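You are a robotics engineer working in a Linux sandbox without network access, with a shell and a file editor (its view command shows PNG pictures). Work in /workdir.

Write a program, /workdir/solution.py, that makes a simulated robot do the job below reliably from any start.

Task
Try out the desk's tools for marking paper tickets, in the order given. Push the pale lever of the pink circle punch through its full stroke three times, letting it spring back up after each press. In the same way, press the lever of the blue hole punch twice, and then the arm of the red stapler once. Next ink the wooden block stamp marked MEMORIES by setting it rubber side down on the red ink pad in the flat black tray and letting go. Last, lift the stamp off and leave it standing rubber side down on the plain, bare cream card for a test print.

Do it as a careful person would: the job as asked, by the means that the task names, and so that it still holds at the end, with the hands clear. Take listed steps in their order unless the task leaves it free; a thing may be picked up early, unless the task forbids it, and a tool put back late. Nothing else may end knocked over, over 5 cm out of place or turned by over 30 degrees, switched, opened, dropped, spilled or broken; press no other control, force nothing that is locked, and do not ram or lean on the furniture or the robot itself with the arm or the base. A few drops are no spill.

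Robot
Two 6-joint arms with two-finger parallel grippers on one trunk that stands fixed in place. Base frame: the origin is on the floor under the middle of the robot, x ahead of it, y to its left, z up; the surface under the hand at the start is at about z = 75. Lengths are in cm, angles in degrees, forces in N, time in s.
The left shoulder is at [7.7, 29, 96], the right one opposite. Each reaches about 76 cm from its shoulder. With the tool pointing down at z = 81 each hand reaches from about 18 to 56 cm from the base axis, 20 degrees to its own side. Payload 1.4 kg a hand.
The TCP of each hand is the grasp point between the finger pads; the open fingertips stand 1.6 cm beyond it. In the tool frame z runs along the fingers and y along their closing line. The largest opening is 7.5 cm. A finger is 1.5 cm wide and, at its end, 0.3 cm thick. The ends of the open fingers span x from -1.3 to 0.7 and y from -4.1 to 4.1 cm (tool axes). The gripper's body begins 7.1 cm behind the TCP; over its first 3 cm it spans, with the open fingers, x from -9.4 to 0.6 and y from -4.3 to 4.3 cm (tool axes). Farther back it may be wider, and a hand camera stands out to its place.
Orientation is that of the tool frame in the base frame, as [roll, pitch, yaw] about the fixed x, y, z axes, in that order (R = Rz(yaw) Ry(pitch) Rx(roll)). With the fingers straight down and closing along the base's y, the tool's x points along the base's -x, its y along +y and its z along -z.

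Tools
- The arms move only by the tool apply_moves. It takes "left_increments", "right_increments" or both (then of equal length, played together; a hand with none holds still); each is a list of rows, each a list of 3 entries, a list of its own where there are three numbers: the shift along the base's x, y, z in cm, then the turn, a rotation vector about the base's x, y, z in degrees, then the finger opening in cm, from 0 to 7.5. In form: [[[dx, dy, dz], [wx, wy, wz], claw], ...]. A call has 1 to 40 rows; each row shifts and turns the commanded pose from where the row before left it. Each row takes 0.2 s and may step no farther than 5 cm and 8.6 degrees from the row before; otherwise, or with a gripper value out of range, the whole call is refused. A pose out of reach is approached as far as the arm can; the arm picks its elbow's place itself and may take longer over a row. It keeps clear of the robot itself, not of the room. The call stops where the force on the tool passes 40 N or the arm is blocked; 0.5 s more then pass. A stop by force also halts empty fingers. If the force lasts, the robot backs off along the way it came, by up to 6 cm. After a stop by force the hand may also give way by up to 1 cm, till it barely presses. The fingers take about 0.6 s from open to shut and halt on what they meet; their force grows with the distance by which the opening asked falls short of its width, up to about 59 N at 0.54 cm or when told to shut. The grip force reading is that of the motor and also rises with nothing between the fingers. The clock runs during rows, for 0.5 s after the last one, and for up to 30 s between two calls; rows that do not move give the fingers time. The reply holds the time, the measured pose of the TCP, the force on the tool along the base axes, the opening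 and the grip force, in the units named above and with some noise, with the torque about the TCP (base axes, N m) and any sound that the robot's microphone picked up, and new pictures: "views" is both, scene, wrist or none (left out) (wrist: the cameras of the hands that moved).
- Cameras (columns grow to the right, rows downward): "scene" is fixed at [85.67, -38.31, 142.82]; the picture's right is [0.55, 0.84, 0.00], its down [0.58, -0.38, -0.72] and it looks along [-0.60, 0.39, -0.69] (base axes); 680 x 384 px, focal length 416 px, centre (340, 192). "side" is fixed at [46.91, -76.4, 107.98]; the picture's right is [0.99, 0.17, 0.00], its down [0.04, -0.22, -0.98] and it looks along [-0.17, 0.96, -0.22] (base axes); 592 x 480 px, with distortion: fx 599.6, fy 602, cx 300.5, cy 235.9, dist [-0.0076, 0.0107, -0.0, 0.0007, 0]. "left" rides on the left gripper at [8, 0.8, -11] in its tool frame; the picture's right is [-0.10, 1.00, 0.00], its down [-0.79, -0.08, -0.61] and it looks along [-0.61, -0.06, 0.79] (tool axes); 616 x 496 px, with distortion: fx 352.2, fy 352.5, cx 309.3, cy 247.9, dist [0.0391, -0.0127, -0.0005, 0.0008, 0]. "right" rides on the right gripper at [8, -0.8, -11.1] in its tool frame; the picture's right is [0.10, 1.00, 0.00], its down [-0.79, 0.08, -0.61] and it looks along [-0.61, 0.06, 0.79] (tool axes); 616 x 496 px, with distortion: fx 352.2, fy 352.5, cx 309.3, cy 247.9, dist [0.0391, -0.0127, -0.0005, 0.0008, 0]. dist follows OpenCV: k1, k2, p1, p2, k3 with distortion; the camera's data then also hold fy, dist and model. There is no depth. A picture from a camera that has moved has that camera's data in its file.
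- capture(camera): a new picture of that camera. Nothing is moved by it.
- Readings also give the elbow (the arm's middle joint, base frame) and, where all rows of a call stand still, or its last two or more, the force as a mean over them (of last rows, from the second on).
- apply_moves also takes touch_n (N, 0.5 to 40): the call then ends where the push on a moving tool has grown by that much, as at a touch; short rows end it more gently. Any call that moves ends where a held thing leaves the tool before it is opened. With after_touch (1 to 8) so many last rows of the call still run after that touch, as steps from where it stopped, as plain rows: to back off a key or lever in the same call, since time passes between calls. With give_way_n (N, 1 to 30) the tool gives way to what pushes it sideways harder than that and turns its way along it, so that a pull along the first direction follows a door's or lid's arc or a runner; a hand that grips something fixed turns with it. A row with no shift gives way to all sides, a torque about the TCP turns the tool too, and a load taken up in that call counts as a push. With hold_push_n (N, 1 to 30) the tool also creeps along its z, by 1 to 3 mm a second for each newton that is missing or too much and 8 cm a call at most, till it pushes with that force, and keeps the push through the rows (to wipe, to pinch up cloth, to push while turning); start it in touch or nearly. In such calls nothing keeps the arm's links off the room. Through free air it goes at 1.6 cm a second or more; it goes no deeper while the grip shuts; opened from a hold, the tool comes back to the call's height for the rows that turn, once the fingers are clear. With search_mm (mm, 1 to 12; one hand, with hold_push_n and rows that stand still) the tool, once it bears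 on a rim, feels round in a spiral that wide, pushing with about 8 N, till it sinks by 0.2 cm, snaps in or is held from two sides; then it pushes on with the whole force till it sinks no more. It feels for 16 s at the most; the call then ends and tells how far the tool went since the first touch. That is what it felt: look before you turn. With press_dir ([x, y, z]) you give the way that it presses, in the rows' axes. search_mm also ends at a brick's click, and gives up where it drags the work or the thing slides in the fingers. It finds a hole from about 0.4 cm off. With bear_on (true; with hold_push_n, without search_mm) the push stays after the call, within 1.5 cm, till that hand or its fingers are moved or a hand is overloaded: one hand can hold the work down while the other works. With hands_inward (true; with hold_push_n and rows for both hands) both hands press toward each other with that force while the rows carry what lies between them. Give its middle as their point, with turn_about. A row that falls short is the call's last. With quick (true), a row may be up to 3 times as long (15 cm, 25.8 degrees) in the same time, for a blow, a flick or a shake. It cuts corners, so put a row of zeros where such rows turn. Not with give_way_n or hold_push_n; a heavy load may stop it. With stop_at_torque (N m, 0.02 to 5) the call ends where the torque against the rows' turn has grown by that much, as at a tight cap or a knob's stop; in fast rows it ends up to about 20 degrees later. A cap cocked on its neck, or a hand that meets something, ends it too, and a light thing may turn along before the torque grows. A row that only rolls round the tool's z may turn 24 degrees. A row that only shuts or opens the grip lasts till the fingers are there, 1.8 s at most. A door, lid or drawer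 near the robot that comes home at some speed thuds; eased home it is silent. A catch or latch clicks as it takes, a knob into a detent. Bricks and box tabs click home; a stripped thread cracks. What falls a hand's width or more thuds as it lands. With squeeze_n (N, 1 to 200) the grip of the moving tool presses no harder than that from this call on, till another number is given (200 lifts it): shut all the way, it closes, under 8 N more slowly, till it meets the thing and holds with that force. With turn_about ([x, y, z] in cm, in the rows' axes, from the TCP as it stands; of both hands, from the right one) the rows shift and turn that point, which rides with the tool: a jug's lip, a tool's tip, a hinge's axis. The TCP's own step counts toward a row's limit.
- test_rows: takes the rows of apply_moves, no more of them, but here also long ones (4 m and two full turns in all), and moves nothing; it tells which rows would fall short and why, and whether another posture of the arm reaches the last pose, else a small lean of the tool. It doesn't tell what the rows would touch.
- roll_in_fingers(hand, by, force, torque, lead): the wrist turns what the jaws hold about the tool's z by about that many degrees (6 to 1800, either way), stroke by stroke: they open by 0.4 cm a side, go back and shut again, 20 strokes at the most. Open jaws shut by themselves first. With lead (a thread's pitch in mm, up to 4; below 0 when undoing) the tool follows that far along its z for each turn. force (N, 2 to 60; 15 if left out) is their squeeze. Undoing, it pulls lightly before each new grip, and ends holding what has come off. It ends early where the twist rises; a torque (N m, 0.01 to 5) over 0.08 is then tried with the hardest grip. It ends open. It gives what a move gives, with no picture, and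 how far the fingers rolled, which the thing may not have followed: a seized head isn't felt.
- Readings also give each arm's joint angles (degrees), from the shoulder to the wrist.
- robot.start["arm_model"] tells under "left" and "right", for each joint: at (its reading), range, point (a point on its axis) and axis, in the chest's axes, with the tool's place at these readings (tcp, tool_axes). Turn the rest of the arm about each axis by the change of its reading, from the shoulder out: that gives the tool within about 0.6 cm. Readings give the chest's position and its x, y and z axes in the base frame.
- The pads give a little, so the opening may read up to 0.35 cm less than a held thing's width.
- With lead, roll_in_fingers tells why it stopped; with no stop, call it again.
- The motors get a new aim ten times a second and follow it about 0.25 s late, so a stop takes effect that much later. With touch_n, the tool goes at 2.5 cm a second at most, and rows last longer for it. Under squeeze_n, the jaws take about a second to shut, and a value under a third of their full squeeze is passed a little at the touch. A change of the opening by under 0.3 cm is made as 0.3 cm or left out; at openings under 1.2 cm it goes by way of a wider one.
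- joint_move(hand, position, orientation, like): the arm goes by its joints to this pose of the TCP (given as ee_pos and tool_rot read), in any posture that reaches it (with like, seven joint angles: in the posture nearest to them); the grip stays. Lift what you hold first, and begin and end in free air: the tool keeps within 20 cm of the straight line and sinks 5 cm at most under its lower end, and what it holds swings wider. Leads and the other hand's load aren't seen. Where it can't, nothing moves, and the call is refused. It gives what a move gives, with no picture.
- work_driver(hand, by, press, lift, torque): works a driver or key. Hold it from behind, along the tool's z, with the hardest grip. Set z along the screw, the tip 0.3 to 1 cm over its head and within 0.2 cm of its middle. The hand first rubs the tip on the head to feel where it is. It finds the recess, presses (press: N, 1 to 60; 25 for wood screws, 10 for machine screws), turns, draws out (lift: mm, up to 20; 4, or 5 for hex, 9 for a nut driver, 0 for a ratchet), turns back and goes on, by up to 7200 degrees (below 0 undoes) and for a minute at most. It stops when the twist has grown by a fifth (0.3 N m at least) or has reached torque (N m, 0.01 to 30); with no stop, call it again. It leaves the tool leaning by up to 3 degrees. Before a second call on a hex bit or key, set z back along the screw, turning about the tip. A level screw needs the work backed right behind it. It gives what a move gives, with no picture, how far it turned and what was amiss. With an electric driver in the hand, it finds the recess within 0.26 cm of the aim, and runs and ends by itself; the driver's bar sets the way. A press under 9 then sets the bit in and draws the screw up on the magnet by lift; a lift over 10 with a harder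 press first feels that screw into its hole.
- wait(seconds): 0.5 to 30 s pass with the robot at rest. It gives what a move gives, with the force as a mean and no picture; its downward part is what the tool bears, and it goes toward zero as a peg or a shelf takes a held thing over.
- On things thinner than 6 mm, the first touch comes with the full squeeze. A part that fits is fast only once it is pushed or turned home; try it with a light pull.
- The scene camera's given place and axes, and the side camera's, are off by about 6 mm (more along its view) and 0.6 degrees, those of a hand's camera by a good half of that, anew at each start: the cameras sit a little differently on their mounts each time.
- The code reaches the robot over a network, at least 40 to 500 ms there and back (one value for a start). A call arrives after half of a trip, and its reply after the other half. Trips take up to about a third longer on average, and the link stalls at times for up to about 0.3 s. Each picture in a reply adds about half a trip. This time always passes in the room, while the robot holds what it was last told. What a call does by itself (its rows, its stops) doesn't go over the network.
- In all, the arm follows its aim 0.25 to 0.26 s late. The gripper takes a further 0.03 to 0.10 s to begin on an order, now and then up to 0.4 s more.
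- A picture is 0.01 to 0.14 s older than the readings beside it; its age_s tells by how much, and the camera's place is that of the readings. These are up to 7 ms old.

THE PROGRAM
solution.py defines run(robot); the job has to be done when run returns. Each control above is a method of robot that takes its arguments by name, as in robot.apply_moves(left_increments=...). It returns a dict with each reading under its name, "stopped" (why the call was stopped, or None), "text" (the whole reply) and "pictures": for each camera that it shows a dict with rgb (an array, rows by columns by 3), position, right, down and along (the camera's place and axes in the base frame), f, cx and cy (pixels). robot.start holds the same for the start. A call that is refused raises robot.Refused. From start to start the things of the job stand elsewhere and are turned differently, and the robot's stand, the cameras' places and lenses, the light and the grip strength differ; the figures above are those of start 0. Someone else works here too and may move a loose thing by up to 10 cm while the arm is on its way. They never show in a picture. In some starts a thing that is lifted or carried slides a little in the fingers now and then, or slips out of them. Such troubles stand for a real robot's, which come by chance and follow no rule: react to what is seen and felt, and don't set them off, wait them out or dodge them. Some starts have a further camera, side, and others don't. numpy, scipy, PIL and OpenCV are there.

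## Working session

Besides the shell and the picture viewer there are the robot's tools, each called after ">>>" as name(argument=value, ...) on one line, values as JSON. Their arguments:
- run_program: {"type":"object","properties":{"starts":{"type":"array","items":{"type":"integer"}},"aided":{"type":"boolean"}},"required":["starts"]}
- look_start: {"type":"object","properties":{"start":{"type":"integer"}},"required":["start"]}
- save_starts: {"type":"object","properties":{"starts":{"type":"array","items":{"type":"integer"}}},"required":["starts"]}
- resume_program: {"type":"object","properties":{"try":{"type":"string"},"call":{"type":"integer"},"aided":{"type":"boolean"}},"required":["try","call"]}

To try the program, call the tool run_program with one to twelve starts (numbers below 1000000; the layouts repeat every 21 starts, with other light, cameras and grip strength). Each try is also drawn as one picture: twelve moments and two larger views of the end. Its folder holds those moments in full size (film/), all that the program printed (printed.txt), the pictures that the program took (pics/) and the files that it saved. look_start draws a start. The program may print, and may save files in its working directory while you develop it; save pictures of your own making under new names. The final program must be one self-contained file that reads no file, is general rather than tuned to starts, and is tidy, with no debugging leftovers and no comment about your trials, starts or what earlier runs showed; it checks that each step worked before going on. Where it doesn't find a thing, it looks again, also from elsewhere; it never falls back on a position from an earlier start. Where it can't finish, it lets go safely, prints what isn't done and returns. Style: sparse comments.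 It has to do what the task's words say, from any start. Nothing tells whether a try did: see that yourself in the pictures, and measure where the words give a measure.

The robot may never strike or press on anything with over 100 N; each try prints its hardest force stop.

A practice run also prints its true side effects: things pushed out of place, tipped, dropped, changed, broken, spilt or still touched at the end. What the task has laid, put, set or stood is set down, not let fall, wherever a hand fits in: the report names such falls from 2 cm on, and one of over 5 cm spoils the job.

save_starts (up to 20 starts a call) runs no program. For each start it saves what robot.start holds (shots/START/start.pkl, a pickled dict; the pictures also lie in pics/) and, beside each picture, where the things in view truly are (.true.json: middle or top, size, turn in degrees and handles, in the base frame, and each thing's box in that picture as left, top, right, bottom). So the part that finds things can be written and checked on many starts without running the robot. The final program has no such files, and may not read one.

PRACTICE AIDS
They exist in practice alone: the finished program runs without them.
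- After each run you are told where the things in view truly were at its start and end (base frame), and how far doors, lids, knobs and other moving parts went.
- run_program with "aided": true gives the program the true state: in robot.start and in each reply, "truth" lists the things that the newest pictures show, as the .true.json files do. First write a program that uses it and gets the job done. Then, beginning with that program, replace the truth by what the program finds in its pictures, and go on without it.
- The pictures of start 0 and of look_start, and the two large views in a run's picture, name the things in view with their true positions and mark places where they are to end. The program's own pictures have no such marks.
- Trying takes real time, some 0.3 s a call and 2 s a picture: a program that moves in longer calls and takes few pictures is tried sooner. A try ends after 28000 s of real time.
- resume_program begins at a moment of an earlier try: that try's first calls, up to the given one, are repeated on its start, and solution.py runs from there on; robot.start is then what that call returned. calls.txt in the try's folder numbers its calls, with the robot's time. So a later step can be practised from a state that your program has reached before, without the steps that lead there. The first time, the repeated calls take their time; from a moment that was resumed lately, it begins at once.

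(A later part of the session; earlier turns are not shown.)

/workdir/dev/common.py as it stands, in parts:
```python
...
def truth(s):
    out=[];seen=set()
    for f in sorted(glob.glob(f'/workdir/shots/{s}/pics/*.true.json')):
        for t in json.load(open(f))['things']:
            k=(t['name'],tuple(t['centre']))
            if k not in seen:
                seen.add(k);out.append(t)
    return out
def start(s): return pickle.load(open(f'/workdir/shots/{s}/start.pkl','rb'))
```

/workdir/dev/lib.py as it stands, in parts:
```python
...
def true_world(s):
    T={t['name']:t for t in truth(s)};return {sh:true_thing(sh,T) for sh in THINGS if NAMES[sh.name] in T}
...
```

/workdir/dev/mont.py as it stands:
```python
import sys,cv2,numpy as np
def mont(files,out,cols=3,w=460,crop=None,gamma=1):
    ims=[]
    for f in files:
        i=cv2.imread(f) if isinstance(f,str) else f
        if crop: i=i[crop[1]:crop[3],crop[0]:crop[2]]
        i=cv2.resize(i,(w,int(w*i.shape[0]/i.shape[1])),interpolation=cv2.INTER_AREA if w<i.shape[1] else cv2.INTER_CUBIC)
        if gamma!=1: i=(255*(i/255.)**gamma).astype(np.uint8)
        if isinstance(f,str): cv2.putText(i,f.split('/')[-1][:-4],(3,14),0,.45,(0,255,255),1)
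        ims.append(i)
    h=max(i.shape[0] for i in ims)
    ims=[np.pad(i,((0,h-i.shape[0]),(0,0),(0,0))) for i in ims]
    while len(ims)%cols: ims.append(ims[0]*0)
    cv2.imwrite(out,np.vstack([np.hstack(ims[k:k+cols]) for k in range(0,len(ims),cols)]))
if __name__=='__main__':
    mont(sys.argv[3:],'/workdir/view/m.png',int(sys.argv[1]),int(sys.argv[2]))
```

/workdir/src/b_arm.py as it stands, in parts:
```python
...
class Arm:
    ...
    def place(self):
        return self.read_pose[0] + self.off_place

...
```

View /workdir/view/m.png

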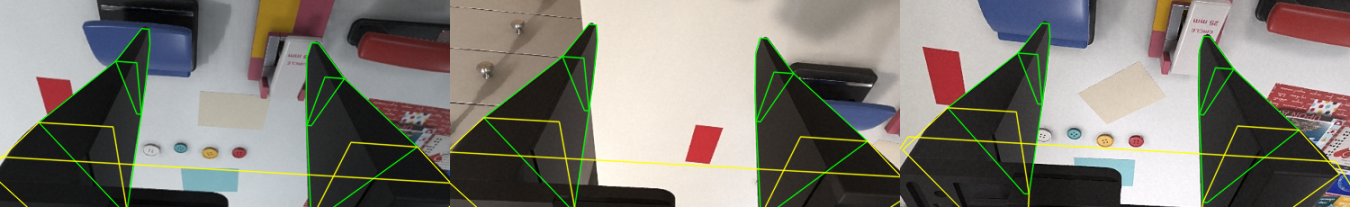

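```bash
cd /workdir; ls; wc -l src/*.py; cat src/a_vision.py
```

```text
dev
pics
runs
shots
solution.py
src
start0
view
  419 src/a_vision.py
  175 src/b_arm.py
  594 total
"""Tries out the desk's punches and stapler, then inks the stamp and stands it on the card.

The fixed cameras tell roughly where things are. Before each touch the hand's camera fits a
model of the thing to its picture, which tells where the hand truly is beside it.
Lengths are in cm and forces in N; a pose is a place and a matrix of axes in the base frame.
"""
import itertools

import cv2
import numpy as np
from scipy.spatial.transform import Rotation

DESK = 75.0
UP = np.array([0.0, 0.0, 1.0])
WIDE = 7.5


class Stuck(Exception):
    """The job cannot go on."""


# Geometry

def turn(rotvec):
    return Rotation.from_rotvec(rotvec).as_matrix()


def rotvec_of(matrix):
    return Rotation.from_matrix(matrix).as_rotvec()


def yawed(degrees):
    return turn(np.multiply.outer(np.radians(degrees), UP))


def pointing(heading, tilt):
    """Tool axes with the fingers leaning from straight down toward a heading, closing level."""
    lean = turn(np.multiply.outer(np.radians(tilt), [0.0, -1.0, 0.0]))
    return yawed(heading) @ lean @ np.diag([-1.0, 1.0, -1.0])


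def heading_of(vector):
    return np.degrees(np.arctan2(vector[..., 1], vector[..., 0]))


def wrapped(degrees, period=360):
    return (degrees + period / 2) % period - period / 2


def ramp(x, zero, one):
    return np.clip((x - zero) / (one - zero), 0, 1)


def combinations(*choices):
    return np.array(list(itertools.product(*choices)), float).T


def mirrored(*points):
    return np.unique([(x, side * y, z) for x, y, z in points for side in (-1.0, 1.0)], axis=0)


def block(x0, x1, half, z0, z1, cut=0.0):
    """A box that is symmetric in y, with its upright edges cut off."""
    plan = [(x0, half - cut), (x0 + cut, half), (x1 - cut, half), (x1, half - cut)]
    return mirrored(*[(x, y, z) for x, y in plan for z in (z0, z1)])


# Models

class Shape:
    """Convex parts from the bottom up, each with its colour (None where it may look any way).

    patch is the middle, length and width of what shows of the main colour from above.
    """

    def __init__(self, name, colour, patch, parts, period=360):
        self.name, self.colour, self.patch, self.parts, self.period = name, colour, patch, parts, period
        self.boxes = [(points.min(0), points.max(0)) for _, points in parts]
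        self.points = np.vstack([points for _, points in parts])


# The levers' free ends lie toward +x.
CIRCLE_PUNCH = Shape("circle punch", "pink", ((0.5, 0, 1.2), 14.0, 8.4), [
    ("pink", block(-7.33, 7.3, 4.15, 0, 1.15)),
    (None, block(-7.35, 1.2, 2.7, 1.2, 2.9)),
    (None, block(-5.3, 0.2, 1.6, 2.9, 5.0)),
    ("pink", block(-7.3, -5.3, 2.65, 3.0, 5.0)),
    ("pale", mirrored((-7.1, 1.8, 4.9), (-6.9, 1.8, 3.9), (3.45, 1.8, 7.4), (3.55, 1.8, 6.6))),
])
HOLE_PUNCH = Shape("hole punch", "blue", ((0.3, 0, 5.5), 9.0, 10.8), [
    ("dark", block(-5.15, 5.23, 5.7, 0, 1.6, 0.6)),
    ("blue", block(-4.3, -0.3, 5.05, 1.6, 3.65, 0.25)),
    ("blue", mirrored((-3.1, 5.4, 3.8), (0.3, 5.3, 6.15), (0, 2.5, 6.4), (0.55, 5.3, 5.3))),
    ("blue", mirrored((0.3, 5.3, 6.15), (0, 2.5, 6.4), (0.55, 5.3, 5.3), (4.55, 5.45, 6.8),
                      (4.85, 2.5, 6.7), (4.3, 2.5, 7.2))),
])
STAPLER = Shape("stapler", "red", ((0, 0, 4.7), 14.0, 3.8), [
    ("dark", block(-7.45, 7.43, 1.9, 0, 0.6, 0.8)),
    (None, block(3.2, 6.6, 1.2, 0.6, 0.8)),
    (None, block(-6.8, -3.8, 1.3, 0.6, 2.8)),
    ("red", mirrored((-7.15, 1.7, 3.15), (-6.95, 1.25, 4.1), (0.7, 1.85, 4.9), (0.7, 0.9, 5.7),
                     (6.8, 0.7, 4.55), (6.3, 1.35, 5.6), (5.85, 1.7, 4.7))),
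])
INK_PAD = Shape("ink pad", "red", ((0, 0, 1.55), 7.7, 4.9), [
    ("dark", block(-4.45, 4.45, 3.1, 0, 1.2, 0.3)),
    ("red", block(-3.82, 3.82, 2.4, 1.2, 1.6)),
], 180)
STAMP = Shape("stamp", "wood", ((0, 0, 1.7), 6.3, 3.6), [
    (None, block(-2.7, 2.7, 1.2, 0, 0.3)),
    ("wood", np.vstack([block(-3.0, 3.0, 1.5, 0.35, 2.15, 0.2), block(-2.75, 2.75, 1.25, 2.4, 2.4)])),
], 180)
CARD = Shape("card", "cream", ((0, 0, 0), 10.5, 7.4), [("cream", block(-5.25, 5.25, 3.7, 0, 0))], 180)
THINGS = (CIRCLE_PUNCH, HOLE_PUNCH, STAPLER, INK_PAD, STAMP, CARD)

# Cuts through a finger in tool axes: z, how far it reaches toward -x, and its thickness.
FINGER = [(1.55, -0.3, 0.33), (0.2, -1.5, 0.56), (-1.0, -2.35, 0.8), (-4.3, -4.4, 2.17), (-6.0, -7.5, 2.65)]


def hand_shape(opening):
    parts = []
    for side in (-1, 1):
        cuts = [[(x, side * (opening / 2 + y), z) for x, y in ((0.5, 0), (0.5, thick), (far, 0), (far, 0.2))]
                for z, far, thick in FINGER]
        parts += [("dark", np.vstack(cuts[:3])), ("dark", np.vstack(cuts[2:4])), (None, np.vstack(cuts[3:]))]
    parts.append((None, block(-9.4, 0.7, max(opening / 2 + 2.6, 4.6), -10.0, -5.7)))
    return Shape("hand", "dark", None, parts)


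# Vision

def sample(image, uv):
    uv = np.asarray(uv, np.float32)
    return cv2.remap(image, uv[..., 0], uv[..., 1], cv2.INTER_LINEAR, borderValue=0)


def camera_pose(picture):
    axes = np.array([picture["right"], picture["down"], picture["along"]], float).T
    return np.array(picture["position"], float), Rotation.from_matrix(axes).as_matrix()


class View:
    """A picture whose camera may truly be turned about a pivot and shifted: its error."""

    def __init__(self, picture, pose=None, pivot=None, doubt=(1e-5, 1e-3)):
        self.rgb = np.asarray(picture["rgb"])
        self.size = np.array(self.rgb.shape[1::-1])
        self.place, self.axes = pose or camera_pose(picture)
        self.pivot = self.place if pivot is None else pivot
        self.doubt = np.repeat(doubt, 3)
        self.focal = np.array([picture["f"], picture.get("fy", picture["f"])])
        self.centre = np.array([picture["cx"], picture["cy"]])
        self.radial = np.array(picture.get("dist", (0, 0)), float)[:2]
        self.free = np.ones(self.rgb.shape[:2], np.uint8)
        self.colours = None

    def project(self, points, error=None):
        if error is not None:
            points = (points - self.pivot - error[3:]) @ turn(error[:3]) + self.pivot
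        local = (points - self.place) @ self.axes
        xy = np.clip(local[..., :2] / np.maximum(local[..., 2:], 0.2), -20, 20)
        r2 = np.minimum((xy ** 2).sum(-1, keepdims=True), 1.5)
        return xy * (1 + self.radial[0] * r2 + self.radial[1] * r2 ** 2) * self.focal + self.centre

    def scale(self, place):
        return self.focal[0] / np.linalg.norm(place - self.place)

    def hide(self, points, margin=4):
        hull = cv2.convexHull(np.round(self.project(points)).astype(np.int32))
        cv2.fillConvexPoly(self.free, hull, 0)
        cv2.polylines(self.free, [hull], True, 0, 2 * margin)

    def colour(self, name):
        if self.colours is None:
            self.colours = self._classify(*self._balanced())
        return self.colours[name]

    def _balanced(self):
        """Log colour ratios and log brightness, measured against the white desk."""
        log = np.log(cv2.GaussianBlur(self.rgb.astype(np.float32), (0, 0), 0.8) + 4)
        chroma, light = log[..., [0, 2]] - log[..., [1]], log.max(-1)
        desk = combinations(np.arange(24, 75, 0.7), np.arange(-45, 55, 0.7), [DESK]).T
        uv = np.round(self.project(desk)).astype(int)
        uv = uv[((uv >= 0) & (uv < self.size)).all(1)]
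        uv = uv[self.free[uv[:, 1], uv[:, 0]] > 0]
        if len(uv) < 100:
            uv = np.mgrid[0:self.size[0]:8, 0:self.size[1]:8].reshape(2, -1).T
        c, bright = cv2.blur(chroma, (5, 5))[uv[:, 1], uv[:, 0]], light[uv[:, 1], uv[:, 0]]
        plain = (bright > np.percentile(bright, 75) - 0.5) & (np.abs(c).max(1) < 0.25)
        if plain.sum() > 20:
            c, bright, uv = c[plain], bright[plain], uv[plain]
        basis = np.c_[np.ones(len(uv)), uv / self.size - 0.5]
        cast = np.r_[[np.median(c, 0)], np.zeros((2, 2))]
        for width in (0.04, 0.03, 0.02, 0.02):
            w = np.exp(-((c - basis @ cast) ** 2).sum(1) / (2 * width ** 2)) + 1e-6
            cast = np.linalg.solve(basis.T * w @ basis + np.diag([0, 0.005, 0.005]) * w.sum(), basis.T * w @ c)
        cols, rows = np.meshgrid(*(np.arange(n) / n - 0.5 for n in self.size))
        chroma -= cast[0] + cols[..., None] * cast[1] + rows[..., None] * cast[2]
        return chroma, light - np.median(bright)

    @staticmethod
    def _classify(chroma, light):
        u, v = chroma[..., 0], chroma[..., 1]
        hue, strength = np.degrees(np.arctan2(v, u)), np.hypot(u, v)
        soft = cv2.GaussianBlur(chroma, (0, 0), 1.0)
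        tint, off_tint = soft @ np.float32([0.5, -0.87]), np.abs(soft @ np.float32([0.87, 0.5]))
        lit = ramp(light, -1.7, -1.2)

        def band(middle, half, edge, weak, strong):
            return ramp(np.abs(hue - middle), half + edge, half - edge) * ramp(strength, weak, strong) * lit

        colours = {
            "blue": band(122, 35, 10, 0.12, 0.35),
            "red": band(-3, 12, 4, 0.2, 0.55),
            "pink": np.minimum(band(16, 10, 4, 0.15, 0.45) + band(-75, 15, 5, 0.35, 0.7), 1),
            "wood": band(-58, 19, 6, 0.09, 0.22) * ramp(strength, 0.95, 0.7),
            "cream": ramp(tint, 0.015, 0.075) * ramp(tint, 0.24, 0.16) * ramp(off_tint, 0.07, 0.035)
            * ramp(light, -0.8, -0.5),
            "dark": ramp(light, -0.45, -0.95) * ramp(strength, 0.45, 0.25),
            "pale": ramp(light, -0.95, -0.45) * ramp(strength, 0.3, 0.12),
            "white": ramp(light, -0.8, -0.5) * ramp(np.hypot(tint, off_tint), 0.08, 0.05),
        }
        return {name: share.astype(np.float32) for name, share in colours.items()}


class Thing:
    """A shape at a pose; its origin is the middle of its underside."""

    def __init__(self, shape, place, axes):
        self.shape, self.place, self.axes = shape, np.array(place, float), axes
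        self.score, self.error = 0.0, np.zeros(6)

    @property
    def yaw(self):
        return heading_of(self.axes[:, 0])

    def at(self, points):
        return np.asarray(points, float) @ self.axes.T + self.place

    def local(self, points):
        return (points - self.place) @ self.axes

    def nudged(self, x):
        return Thing(self.shape, self.at(x[3:6]), self.axes @ turn(x[:3]))

    def reversed(self):
        return Thing(self.shape, self.place, self.axes @ yawed(180))

    def distance(self, points):
        local = self.local(points)
        beyond = np.array([np.maximum(low - local, local - high) for low, high in self.shape.boxes])
        return (np.linalg.norm(np.maximum(beyond, 0), axis=-1) + np.minimum(beyond.max(-1), 0)).min(0)

    def drawn(self, view, error):
        """The parts' outlines in the picture, and an image that tells which part shows where."""
        label = np.full(view.free.shape, 255, np.uint8)
        outlines = []
        for k, (_, points) in enumerate(self.shape.parts):
            uv = view.project(self.at(points), error).astype(np.float32)
            ring = cv2.convexHull(uv, returnPoints=False)[:, 0]
            cv2.fillConvexPoly(label, np.round(uv[ring] * 8).astype(np.int32), k, shift=3)
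            outlines.append((points[ring], uv[ring]))
        return outlines, label


def running(values):
    return np.pad(np.cumsum(values, 1), ((0, 0), (1, 0)))


def edges(thing, view, error, span):
    """Rows of: a point on the thing's outline, its normal, the edge found there, its contrast."""
    outlines, label = thing.drawn(view, error)
    names = [name for name, _ in thing.shape.parts]
    depth = int(np.clip(0.35 * view.scale(thing.place), 2, 5))
    steps, offsets = np.arange(-span - depth, span + depth) + 0.5, np.arange(-span, span + 1)
    found = [np.zeros((0, 8))]
    for k, (points, uv) in enumerate(outlines):
        if names[k] is None or len(uv) < 3:
            continue
        along = np.roll(uv, -1, 0) - uv
        lengths = np.linalg.norm(along, axis=1) + 1e-3
        run = np.r_[0, np.cumsum(lengths)]
        marks = np.linspace(0, run[-1], int(np.clip(run[-1] / 3, 12, 120)), endpoint=False)
        i = np.searchsorted(run, marks, "right") - 1
        share = ((marks - run[i]) / lengths[i])[:, None]
        body = points[i] * (1 - share) + np.roll(points, -1, 0)[i] * share
        spot = view.project(thing.at(body), error)
        normal = np.c_[along[i, 1], -along[i, 0]] / lengths[i, None]
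        shown = ((spot > 4) & (spot < view.size - 5)).all(1)
        body, spot, normal = body[shown], spot[shown], normal[shown]
        inner, outer = (label[tuple(np.round(spot + s * normal).astype(int).T[::-1])] for s in (-2, 2))
        for other in np.unique(outer[inner == k]):
            beyond = "desk" if other == 255 else names[other]
            if beyond in (None, names[k]) or k < other < 255 or (names[k], beyond) == ("pale", "desk"):
                continue
            pick = (inner == k) & (outer == other)
            line = spot[pick, None] + steps[:, None] * normal[pick, None]
            profile = sample(view.colour(names[k]), line)
            if beyond != "desk":
                profile = (profile - sample(view.colour(beyond), line)) / 2
            total, blind = running(profile), running(sample(view.free, line) == 0)
            drop = (2 * total[:, depth:-depth] - total[:, :-2 * depth] - total[:, 2 * depth:]) / depth
            drop[blind[:, 2 * depth:] > blind[:, :-2 * depth]] = 0
            best = np.argmax(drop * (1 - 0.4 * (offsets / span) ** 2), 1)
            peak = drop[np.arange(len(best)), best]
            near = np.maximum(drop - 0.6 * peak[:, None], 0) * (np.abs(offsets - offsets[best, None]) <= depth)
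            shift = near @ offsets / (near.sum(1) + 1e-9)
            rows = np.c_[body[pick], normal[pick], spot[pick] + shift[:, None] * normal[pick], peak]
            found.append(rows[peak > 0.25])
    return np.vstack(found)


def match(thing, view, error=None):
    """Up to 1, where the thing is in sight, has its colours and stands out from what is round it."""
    outlines, label = thing.drawn(view, error)
    inside = (label < 255).astype(np.uint8)
    x, y, w, h = cv2.boundingRect(inside)
    if w * h < 20:
        return 0.0
    rim = int(np.clip(0.9 * view.scale(thing.place), 4, 16))
    box = np.s_[max(y - rim, 0):y + h + rim, max(x - rim, 0):x + w + rim]
    label, inside, free = label[box], inside[box], view.free[box] > 0
    gap = cv2.distanceTransform(1 - inside, cv2.DIST_L2, 3)
    ring = (gap > 1.5) & (gap <= rim) & free
    sums = {}
    for k, (name, _) in enumerate(thing.shape.parts):
        if name:
            values = view.colour(name)[box][(label == k) & free]
            sums[name] = sums.get(name, 0) + np.array([values.sum(), len(values)])
    main = thing.shape.colour
    if sums[main][1] < 12 or ring.sum() < 12:
        return 0.0
    weights = np.sqrt([count for _, count in sums.values()])
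    means = {name: total / max(count, 1) for name, (total, count) in sums.items()}
    agree = min(weights @ list(means.values()) / weights.sum(), means[main] + 0.1)
    whole = cv2.contourArea(cv2.convexHull(np.vstack([uv for _, uv in outlines])))
    in_sight = min(1.0, (inside * free).sum() / (0.5 * whole))
    return float((agree - view.colour(main)[box][ring].mean()) * in_sight)


# How far a pose may be off: turns about, and shifts along, the thing's own axes.
RESTING = np.array([1e-4, 1e-4, 1.0, 10.0, 10.0, 1e-3])
GRIPPED = np.array([0.03, 0.3, 0.03, 1.5, 0.1, 1.0])
FIXED = np.full(6, 1e-5)


def refine(thing, view, doubt=RESTING, error=None, reach=2.0):
    """Fits the thing's pose and the camera's error to the edges in the picture."""
    sigma = np.r_[doubt, view.doubt]
    x = np.r_[np.zeros(6), np.zeros(6) if error is None else error]
    for cm in np.geomspace(reach, 0.25, 7):
        span = int(np.clip(cm * view.scale(thing.place), 3, 45))
        found = edges(thing.nudged(x), view, x[6:], span)
        if len(found) < 8:
            break

        def miss(y):
            uv = view.project(thing.nudged(y).at(found[:, :3]), y[6:])
            return ((uv - found[:, 5:7]) * found[:, 3:5]).sum(1)

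        slope = np.array([(miss(x + d) - miss(x)) * 1e4 for d in np.eye(12) * 1e-4]).T
        noise = max(1.0, span / 3)
        for _ in range(3):
            r = miss(x)
            w = found[:, 7] / (noise ** 2 + r ** 2) * min(1.0, 60 / len(found))
            x -= np.linalg.solve(np.diag(sigma ** -2) + slope.T * w @ slope, x / sigma ** 2 + slope.T * w @ r)
    fitted = thing.nudged(x)
    fitted.error = x[6:]
    fitted.score = match(fitted, view, fitted.error) - 0.02 * max(0, ((x[6:] / view.doubt) ** 2).sum() - 12)
    return fitted


def climb(thing, view):
    """Shifts and turns a rough guess in steps for as long as it matches better."""
    thing.score = match(thing, view)
    steps = np.diag([0, 0, 0.15, 1.2, 1.2, 0])[2:5]
    for size in (1, 1, 1, 0.5, 0.5):
        for step in np.vstack([steps, -steps]) * size:
            other = thing.nudged(step)
            other.score = match(other, view)
            thing = max(thing, other, key=lambda t: t.score)
    return thing


def desk_top(view, grid):
    """Which cells of a plan lie within the outline of the white desk."""
    white = sample(view.colour("white") * view.free, view.project(grid * [1, 1, 0] + DESK * UP)) > 0.5
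    white = cv2.morphologyEx(white.astype(np.uint8), cv2.MORPH_OPEN, np.ones((7, 7)))
    if white.any():
        cv2.fillConvexPoly(white, cv2.convexHull(cv2.findNonZero(white)), 1)
    return white > 0


def search(shape, view, level=DESK):
    """The best fit of the shape anywhere on the desk in this picture, or None."""
    cell, (middle, length, width) = 0.5, shape.patch
    x, y = np.meshgrid(np.arange(14, 82, cell), np.arange(-52, 60, cell))
    grid = np.dstack([x, y, np.full_like(x, level + middle[2])])
    plan = sample(view.colour(shape.colour) * view.free, view.project(grid))
    dx, dy = np.meshgrid(*[np.arange(-10, 10.1, cell)] * 2)
    response = np.zeros_like(plan)
    for a in np.radians(np.arange(0, 180, 15)):
        out = np.maximum(np.abs(dx * np.cos(a) + dy * np.sin(a)) - length / 2,
                         np.abs(dy * np.cos(a) - dx * np.sin(a)) - width / 2)
        core, ring = out <= 0, (out > 0.7) & (out < 2.5)
        response = np.maximum(response, cv2.filter2D(plan, -1, core / core.sum() - ring / ring.sum()))
    peaks = (response == cv2.dilate(response, np.ones((11, 11)))) & (response > 0.15) & desk_top(view, grid)
    guesses = []
    for peak in grid[peaks][np.argsort(-response[peaks])[:6]]:
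        turned = [Thing(shape, peak - axes @ middle, axes) for axes in yawed(np.arange(0, shape.period, 15))]
        marks = np.array([match(guess, view) for guess in turned])
        tops = (marks >= np.roll(marks, 1)) & (marks >= np.roll(marks, -1))
        guesses += [(marks[k], turned[k]) for k in np.flatnonzero(tops)]
    climbed = [climb(guess, view) for _, guess in sorted(guesses, key=lambda g: -g[0])[:8]]
    fits = [refine(guess, view) for guess in sorted(climbed, key=lambda t: -t.score)[:3]]
    return best_of(fits + [refine(fit.reversed(), view) for fit in fits[:1] if shape.period == 360])


def best_of(fits):
    return max((fit for fit in fits if fit), key=lambda fit: fit.score, default=None)
```

```bash
cd /workdir; cat src/b_arm.py; cat dev/lib.py dev/common.py dev/t_arm.py dev/base.py
```

```text
# The arms

BEAM = Thing(Shape("beam", None, None, [(None, block(-16, 16.5, 44, 79.5, 85.8))]), np.zeros(3), np.eye(3))


class Arm:
    """One arm. Poses are true ones, as far as the hand's camera has shown the readings' error."""

    def __init__(self, robot, side):
        self.robot, self.side, self.state = robot, side, robot.start
        self.opening = WIDE
        self.off_place, self.off_axes = np.zeros(3), np.eye(3)
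        self.held = None
        self._read_model(robot.start["arm_model"][side], np.array(robot.start["chest position"]))
        self._find_mount()

    def _read_model(self, model, chest):
        used = [k for k, (low, high) in enumerate(model["range"]) if high > low]
        self.rest, self.range = np.array(model["at"])[used], np.array(model["range"])[used]
        self.points, self.pins = np.array(model["point"])[used] + chest, np.array(model["axis"])[used]
        self.rest_pose = np.array(model["tcp"]) + chest, np.array(model["tool_axes"]).T
        base, shoulder, elbow, wrist, fifth, last = self.points
        centre = last + self.pins[5] * ((fifth - last) @ self.pins[5])
        self.centre = (centre - self.rest_pose[0]) @ self.rest_pose[1]
        self.links = np.linalg.norm([(shoulder - base) * [1, 1, 0], elbow - shoulder, wrist - elbow, centre - wrist],
                                    axis=1)
        out, across, _ = yawed(self.bearing(centre)).T
        self.senses = np.sign((self.pins * [UP, across, across, across, out, -self.rest_pose[1][:, 2]]).sum(1))
        self.zero = self.rest - self.senses * self._angles(*self.rest_pose)[0]

    def _find_mount(self):
        """Finds how the camera truly sits on the hand, from the fingers in its picture."""
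        picture = self.state["pictures"].get(self.side) or self.capture()
        hand = Thing(hand_shape(self.width), *self.read_pose)
        view = View(picture, doubt=(0.006, 0.3))
        error = refine(hand, view, FIXED, reach=0.8).error
        self.mount = hand.local(view.place + error[3:]), hand.axes.T @ turn(error[:3]) @ view.axes
        lens, looks = self.mount[0], self.mount[1][:, 2]
        stalk = np.linspace(lens - 1.4 * looks, [-1.0, 0.0, -12.6], 6)
        self.camera_balls = np.c_[stalk, [1.7] + [0.8] * 5]

    # Kinematics

    def bearing(self, place):
        return heading_of(place - self.points[0])

    def _angles(self, place, axes):
        offset, upper, fore, hand = self.links
        centre = place + axes @ self.centre
        bearing = self.bearing(centre)
        plane = yawed(bearing)
        tool = np.swapaxes(plane, -1, -2) @ axes
        pitch = np.arctan2(tool[..., 0, 2], -tool[..., 2, 2])
        out = np.linalg.norm((centre - self.points[0])[..., :2], axis=-1) - offset - hand * np.sin(pitch)
        up = centre[..., 2] + hand * np.cos(pitch) - self.points[1, 2]
        span = np.hypot(out, up)
        bend = np.arccos(np.clip((span ** 2 - upper ** 2 - fore ** 2) / (2 * upper * fore), -1, 1))
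        shoulder = np.arctan2(out, up) - np.arctan2(fore * np.sin(bend), upper + fore * np.cos(bend))
        pin = tool[..., 0, :] * np.cos(pitch)[..., None] + tool[..., 2, :] * np.sin(pitch)[..., None]
        angles = [np.radians(bearing), shoulder, bend, np.pi - pitch - shoulder - bend,
                  np.arcsin(np.clip(tool[..., 1, 2], -1, 1)), np.arctan2(-pin[..., 1], -pin[..., 0])]
        return np.degrees(np.stack(angles, -1)), upper + fore - span

    def joints(self, place, axes):
        """The joint angles for true poses, and how much reach is left there."""
        angles, spare = self._angles(place - self.off_place, self.off_axes.T @ axes)
        return self.zero + self.senses * angles, spare

    def leeway(self, place, axes):
        """Reach left at true poses; 6 degrees to a joint's limit count as 1 cm."""
        angles, spare = self.joints(place, axes)
        return np.minimum(spare, np.minimum(angles - self.range[:, 0], self.range[:, 1] - angles).min(-1) / 6)

    def pose_at(self, angles):
        place, axes = self.rest_pose
        for point, pin, change in zip(self.points[::-1], self.pins[::-1], np.radians(angles - self.rest)[::-1]):
            rotation = turn(pin * change)
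            place, axes = point + rotation @ (place - point), rotation @ axes
        return place + self.off_place, self.off_axes @ axes

    def clearance(self, places, axes, things, opening):
        """The least gap that hand and camera leave to the things, the desk and the robot's beam."""
        fingers = [(x, side * (opening + thick) / 2, z, thick / 2 + 0.1) for side in (-1, 1)
                   for z, far, thick in FINGER + [(-2.6, -3.3, 1.45)] for x in np.linspace(far, 0.4, 3)]
        body = [(x, y, -8.0, 1.2) for x in (-8.3, -4.3, -0.3) for y in (-3.6, 0, 3.6)]
        motor = [(-4.3, 0, -12.0, 3.2), (-4.3, 0, -17.0, 3.2), (-10.0, 0, -16.5, 3.2)]
        balls = np.vstack([fingers, body, motor, self.camera_balls])
        centres = places[:, None] + balls[:, :3] @ np.swapaxes(axes, 1, 2)
        gaps = np.where(balls[:, 2] < -5, centres[..., 2] - DESK - 0.3, np.inf)
        for thing in [BEAM, *things]:
            gaps = np.minimum(gaps, thing.distance(centres))
        return (gaps - balls[:, 3]).min(1)

    # Readings

    @property
    def read_pose(self):
        axes = Rotation.from_euler("xyz", self.state[self.side + "_tool_rot"], degrees=True).as_matrix()
        return np.array(self.state[self.side + "_ee_pos"], float), axes

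    @property
    def place(self):
        return self.read_pose[0] + self.off_place

    @property
    def axes(self):
        return self.off_axes @ self.read_pose[1]

    @property
    def width(self):
        return self.state[self.side + "_gripper_width"]

    @property
    def push(self):
        """How hard the tool bears down."""
        return self.state.get(self.side + "_mean force", self.state[self.side + "_wrist_force"])[2]

    def capture(self):
        self.state = self.robot.capture(camera=self.side)
        return self.state["pictures"][self.side]

    def view(self):
        """A new picture from the hand, with the fingers blanked out."""
        picture = self.capture()
        hand = Thing(hand_shape(self.width), self.place, self.axes)
        view = View(picture, (hand.at(self.mount[0]), hand.axes @ self.mount[1]), hand.place, (0.05, 0.7))
        for _, points in hand.shape.parts:
            view.hide(hand.at(points))
        return view

    def believe(self, place, axes):
        read_place, read_axes = self.read_pose
        self.off_place, self.off_axes = place - read_place, axes @ read_axes.T

    # Moves

    def play(self, steps, rest=0):
        """Runs steps of shift and turn, then rests; tells whether nothing stopped them."""
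        rows = [[list(map(float, step[:3])), list(map(float, step[3:])), float(self.opening)]
                for step in list(steps) + [np.zeros(6)] * rest]
        for first in range(0, len(rows), 40):
            self.state = self.robot.apply_moves(**{self.side + "_increments": rows[first:first + 40]})
            if self.state["stopped"]:
                return False
        return True

    def step_between(self, start, end):
        return np.r_[end[0] - start[0], np.degrees(self.off_axes.T @ rotvec_of(end[1] @ start[1].T))]

    def shift(self, by, turned=(0, 0, 0), pace=1.5, rest=0):
        count = int(max(np.linalg.norm(by) / pace, np.linalg.norm(turned) / 5)) + 1
        return self.play([np.r_[by, turned] / count] * count, rest)

    def steer(self, place, axes, within=0.25, tries=3, pace=1.5):
        """Goes straight to a pose and makes up for what the soft joints fall short of it."""
        for attempt in range(tries):
            step = self.step_between((self.place, self.axes), (place, axes))
            if np.linalg.norm(step[:3]) < within and np.linalg.norm(step[3:]) < 6 * within:
                break
            if not self.shift(step[:3], step[3:], pace, rest=1):
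                return False
        return np.linalg.norm(place - self.place) < max(1.0, 2 * within)

    def way_to(self, place, axes):
        """Poses along the joints' shortest way there."""
        start, end = self.joints(self.place, self.axes)[0], self.joints(place, axes)[0]
        count = int(np.abs(end - start).max() / 3) + 1
        return [self.pose_at(angles) for angles in np.linspace(start, end, count + 1)]

    def follow(self, poses):
        return self.play([self.step_between(a, b) for a, b in zip(poses, poses[1:])])

    def set_fingers(self, opening):
        self.opening = opening
        self.play([], rest=4)
import sys,glob,json,types
from common import *
from mont import mont
src=''.join(open(f).read()+'\n\n' for f in sorted(glob.glob('/workdir/src/[a-y]_*.py')))
exec(compile(src,'/workdir/src/all','exec'),globals())
np.set_printoptions(precision=2,suppress=True,linewidth=200)
NAMES={'circle punch':'circle punch','hole punch':'hole punch','stapler':'stapler','ink pad':'red ink pad','stamp':'rubber stamp','card':'card'}
def true_thing(shape,T):
    t=T[NAMES[shape.name]];yaw=t['yaw']+{'circle punch':-90,'hole punch':-90,'stapler':180}.get(shape.name,0)
    return Thing(shape,[t['centre'][0],t['centre'][1],t['foot_top_z'][0]],yawed(yaw))
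def true_world(s):
    T={t['name']:t for t in truth(s)};return {sh:true_thing(sh,T) for sh in THINGS if NAMES[sh.name] in T}
def overlay(im,thing,view,err=None,col=(0,255,0)):
    for (n,_),(p,uv) in zip(thing.shape.parts,thing.drawn(view,thing.error if err is None else err)[0]):
        cv2.polylines(im,[np.round(uv*8).astype(np.int32)],True,col if n else (0,255,255),1,cv2.LINE_AA,3)
def loadpic(f):
    p=json.load(open(f[:-4]+'.json'));p['rgb']=cv2.imread(f)[:,:,::-1].copy();return p
import json,pickle,glob,numpy as np,cv2
def truth(s):
    out=[];seen=set()
    for f in sorted(glob.glob(f'/workdir/shots/{s}/pics/*.true.json')):
        for t in json.load(open(f))['things']:
            k=(t['name'],tuple(t['centre']))
            if k not in seen:
                seen.add(k);out.append(t)
    return out
def start(s): return pickle.load(open(f'/workdir/shots/{s}/start.pkl','rb'))
from lib import *
class Fake:
    def __init__(s,k): s.start=start(k)
if __name__=='__main__':
    for side in ('left','right'):
        M=[];ims=[]
        for s in range(40):
            a=Arm(Fake(s),side);p=a.state['pictures'][side];hand=Thing(hand_shape(a.width),*a.read_pose);v=View(p,doubt=(.006,.3))
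            f=refine(hand,v,FIXED,reach=.8);e=edges(hand,v,f.error,4);r=((v.project(hand.at(e[:,:3]),f.error)-e[:,5:7])*e[:,3:5]).sum(1)
            M.append(np.r_[a.mount[0],np.degrees(f.error[:3]),len(e),np.median(abs(r))])
            if s in (0,3,7):
                im=v.rgb[:,:,::-1].copy();overlay(im,f,v);ims.append(im[170:400,60:560])
        M=np.array(M);print(side,M.mean(0),M.std(0),M.min(0),M.max(0),sep='\n')
        print(a.links,a.centre,a.senses,a.zero)
        rng=np.random.default_rng(0);err=[]
        for k in range(200):
            q=a.rest+rng.uniform(-1,1,6)*[40,20,40,10,50,60];err.append(abs(a.joints(*a.pose_at(q))[0]-q).max())
        print('ik err',max(err))
    mont(ims,'../view/m.png',3,450)
import numpy as np, json, pickle
from scipy.spatial.transform import Rotation as Rot
np.set_printoptions(precision=2,suppress=True,linewidth=200)
def tool(az,tilt):
    return Rot.from_euler('z',az,degrees=True).as_matrix()@Rot.from_euler('y',-tilt,degrees=True).as_matrix()@np.diag([-1.,1,-1])
class B:
    def __init__(s,robot):
        s.robot=robot;s.r=robot.start;s.claw={'left':7.5,'right':7.5};s.T={}
        s.note(s.r)
    def note(s,r):
        s.r=r
        t=r.get('truth')
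        if t:
            if isinstance(t,dict): t=t.get('things',t)
            for x in t: s.T[x['name']]=x
    def p(s,h): return np.array(s.r[h+'_ee_pos'],float)
    def R(s,h): return Rot.from_euler('xyz',s.r[h+'_tool_rot'],degrees=True).as_matrix()
    def F(s,h): return np.array(s.r[h+'_wrist_force'],float)
    def rows(s,h,rows,**k):
        s.note(s.robot.apply_moves(**{h+'_increments':rows},**k));return s.r
    def rel(s,h,d,w=(0,0,0),claw=None,step=3.,still=0,**k):
        if claw is not None: s.claw[h]=claw
        d=np.array(d,float);w=np.array(w,float)
        n=int(max(1,np.ceil(np.linalg.norm(d)/step),np.ceil(np.linalg.norm(w)/7)))
        rows=[[list(d/n),list(w/n),s.claw[h]]]*n+[[[0,0,0],[0,0,0],s.claw[h]]]*still
        return s.rows(h,rows,**k)
    def go(s,h,p,R=None,**k):
        w=(0,0,0) if R is None else np.degrees(Rot.from_matrix(R@s.R(h).T).as_rotvec())
        return s.rel(h,np.array(p)-s.p(h),w,**k)
    def log(s,h,tag=''):
        print(tag,'t',s.r['clock'],'p',s.p(h),'rot',s.r[h+'_tool_rot'],'F',s.F(h),'w',s.r[h+'_gripper_width'],s.r['stopped'] or '',s.r.get('sound',''))
```

View /workdir/start0/pics/000_scene.png

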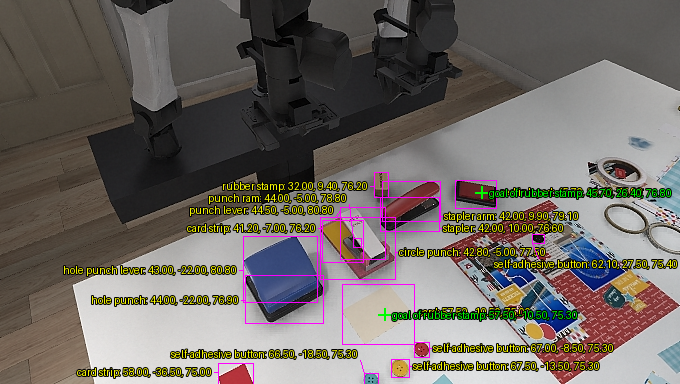

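```bash
cd /workdir; ls runs; cat solution.py; cd dev; python3 -c "
from lib import *
for s in range(21):
    W=true_world(s)
    print(s,' | '.join('%s %.1f %.1f %.0f'%(sh.name[:6],t.place[0],t.place[1],t.yaw) for sh,t in W.items()))
print([ (t['name'],t['centre'],t['size']) for t in truth(0)])
s=start(0);print(s.keys());print(s['text'][:1500])
"
```

```text
003_start0
004_start0
005_start7
import numpy as np, json, pickle
from scipy.spatial.transform import Rotation as Rot
np.set_printoptions(precision=2,suppress=True,linewidth=200)
def tool(az,tilt):
    return Rot.from_euler('z',az,degrees=True).as_matrix()@Rot.from_euler('y',-tilt,degrees=True).as_matrix()@np.diag([-1.,1,-1])
class B:
    def __init__(s,robot):
        s.robot=robot;s.r=robot.start;s.claw={'left':7.5,'right':7.5};s.T={}
        s.note(s.r)
    def note(s,r):
        s.r=r
        t=r.get('truth')
        if t:
            if isinstance(t,dict): t=t.get('things',t)
            for x in t: s.T[x['name']]=x
    def p(s,h): return np.array(s.r[h+'_ee_pos'],float)
    def R(s,h): return Rot.from_euler('xyz',s.r[h+'_tool_rot'],degrees=True).as_matrix()
    def F(s,h): return np.array(s.r[h+'_wrist_force'],float)
    def rows(s,h,rows,**k):
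        s.note(s.robot.apply_moves(**{h+'_increments':rows},**k));return s.r
    def rel(s,h,d,w=(0,0,0),claw=None,step=3.,still=0,**k):
        if claw is not None: s.claw[h]=claw
        d=np.array(d,float);w=np.array(w,float)
        n=int(max(1,np.ceil(np.linalg.norm(d)/step),np.ceil(np.linalg.norm(w)/7)))
        rows=[[list(d/n),list(w/n),s.claw[h]]]*n+[[[0,0,0],[0,0,0],s.claw[h]]]*still
        return s.rows(h,rows,**k)
    def go(s,h,p,R=None,**k):
        w=(0,0,0) if R is None else np.degrees(Rot.from_matrix(R@s.R(h).T).as_rotvec())
        return s.rel(h,np.array(p)-s.p(h),w,**k)
    def log(s,h,tag=''):
        print(tag,'t',s.r['clock'],'p',s.p(h),'rot',s.r[h+'_tool_rot'],'F',s.F(h),'w',s.r[h+'_gripper_width'],s.r['stopped'] or '',s.r.get('sound',''))
def run(robot):
    b=B(robot)
    def shot(h,target,az,tilt,dist):
        R=tool(az,tilt)
        cam=np.array([8,.8 if h=='left' else -.8,-11]);look=np.array([-.61,0,.79])*np.cos(.35)+np.array([.79,0,.61])*np.sin(.35)
        p=np.array(target)-R@(cam+dist*look)
        b.go(h,p,R);b.go(h,p,R,still=2,views='wrist');b.log(h,f'{az} {tilt}')
    for h,names in (('right',['hole punch','circle punch']),('left',['stapler','red ink pad','rubber stamp'])):
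        for n in names:
            c=np.array(b.T[n]['centre'])
            base=np.degrees(np.arctan2(c[1]-(30 if h=='left' else -30),c[0]-6))
            for az,tilt,dist in ((0,0,25),(-70,10,25),(-50,45,30),(0,45,30),(50,45,30),(70,10,25)):
                if n=='rubber stamp' and tilt>40: tilt=20
                if tilt>40: 
                    shot(h,c+[0,0,2],base+az,tilt,dist-4) if False else shot(h,c+[0,0,2],base+az,tilt-8,dist)
                else: shot(h,c,base+az,tilt,dist)
        b.go(h,[30,-35 if h=='right' else 35,98],tool(0,0))
0 circle 42.8 -5.0 -180 | hole p 44.0 -22.0 -180 | staple 42.0 10.0 90 | ink pa 45.7 26.4 -137 | stamp 32.0 9.4 145 | card 57.5 -10.5 89
1 circle 37.9 -5.0 -180 | hole p 39.0 -22.0 -180 | staple 37.0 10.0 90 | ink pa 40.2 25.1 158 | stamp 22.4 29.9 -115 | card 53.6 -3.1 145
2 circle 42.8 -5.0 -180 | hole p 44.0 -22.0 -180 | staple 42.0 10.0 90 | ink pa 46.9 34.2 81 | stamp 27.1 27.2 -20 | card 58.3 -17.5 112
3 circle 47.8 -5.0 -180 | hole p 49.0 -22.0 -180 | staple 47.0 10.0 90 | ink pa 49.6 29.5 -51 | stamp 38.4 16.5 -28 | card 62.5 -4.0 80
4 circle 42.9 -5.0 -180 | hole p 44.0 -22.0 -180 | staple 42.0 10.0 90 | ink pa 42.6 22.9 -167 | stamp 28.2 10.9 119 | card 60.0 -0.7 155
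5 circle 47.8 -5.0 -180 | hole p 49.0 -22.0 -180 | staple 47.0 10.0 90 | ink pa 41.7 29.0 -122 | stamp 31.3 30.9 3 | card 62.9 -10.9 113
6 circle 47.9 0.0 -180 | hole p 49.0 -17.0 -180 | staple 47.0 15.0 90 | ink pa 49.5 43.0 -89 | stamp 30.4 39.0 -56 | card 62.9 -6.1 83
7 circle 37.8 -5.0 -180 | hole p 39.0 -22.0 -180 | staple 37.0 10.0 90 | ink pa 40.5 27.8 56 | stamp 25.3 17.0 -167 | card 52.9 -11.8 -51
8 circle 42.9 -5.0 -180 | hole p 44.0 -22.0 -180 | staple 42.0 10.0 90 | ink pa 45.2 29.3 -145 | stamp 28.0 27.9 37 | card 58.4 -1.4 115
9 circle 47.8 -10.0 -180 | hole p 49.0 -27.0 -180 | staple 47.0 5.0 90 | ink pa 48.3 23.7 7 | stamp 41.9 31.0 171 | card 63.7 -6.4 -47
10 circle 42.9 0.0 -180 | hole p 44.0 -17.0 -180 | staple 42.0 15.0 90 | ink pa 47.4 30.0 -143 | stamp 25.3 31.9 156 | card 59.4 1.3 -54
11 circle 37.9 -5.0 -180 | hole p 39.0 -22.0 -180 | staple 37.0 10.0 90 | ink pa 39.6 32.4 -70 | stamp 22.9 19.2 146 | card 57.9 -2.1 168
12 circle 37.9 0.0 -180 | hole p 39.0 -17.0 -180 | staple 37.0 15.0 90 | ink pa 33.8 36.0 -162 | stamp 31.1 15.0 -98 | card 54.5 -16.4 -111
13 circle 42.9 0.0 -180 | hole p 44.0 -17.0 -180 | staple 42.0 15.0 90 | ink pa 43.4 35.0 -86 | stamp 24.4 23.1 -60 | card 61.0 4.9 -49
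14 circle 42.8 -5.0 -180 | hole p 44.0 -22.0 -180 | staple 42.0 10.0 90 | ink pa 44.7 23.9 169 | stamp 41.0 33.3 -110 | card 56.9 -5.7 83
15 circle 47.9 -10.0 -180 | hole p 49.0 -27.0 -180 | staple 47.0 5.0 90 | ink pa 51.7 25.6 -74 | stamp 36.4 33.3 -25 | card 62.7 -9.3 176
16 circle 42.9 0.0 -180 | hole p 44.0 -17.0 -180 | staple 42.0 15.0 90 | ink pa 47.6 31.4 12 | stamp 29.8 29.6 51 | card 60.0 3.4 -63
17 circle 42.8 -10.0 -180 | hole p 44.0 -27.0 -180 | staple 42.0 5.0 90 | ink pa 41.5 28.9 -82 | stamp 28.8 11.3 -128 | card 58.2 -10.6 -26
18 circle 42.8 -10.0 -180 | hole p 44.0 -27.0 -180 | staple 42.0 5.0 90 | ink pa 43.1 21.4 34 | stamp 40.3 30.8 -157 | card 60.6 -12.2 94
19 circle 42.8 -5.0 -180 | hole p 44.0 -22.0 -180 | staple 42.0 10.0 90 | ink pa 41.4 27.2 165 | stamp 27.7 20.3 -122 | card 58.4 -4.9 153
20 circle 47.8 -5.0 -180 | hole p 49.0 -22.0 -180 | staple 47.0 10.0 90 | ink pa 45.5 37.6 20 | stamp 41.4 18.8 69 | card 68.9 -2.0 -4Traceback (most recent call last):
  File "<string>", line 6, in <module>
    print([ (t['name'],t['centre'],t['size']) for t in truth(0)])
                                   ~^^^^^^^^
KeyError: 'size'
```

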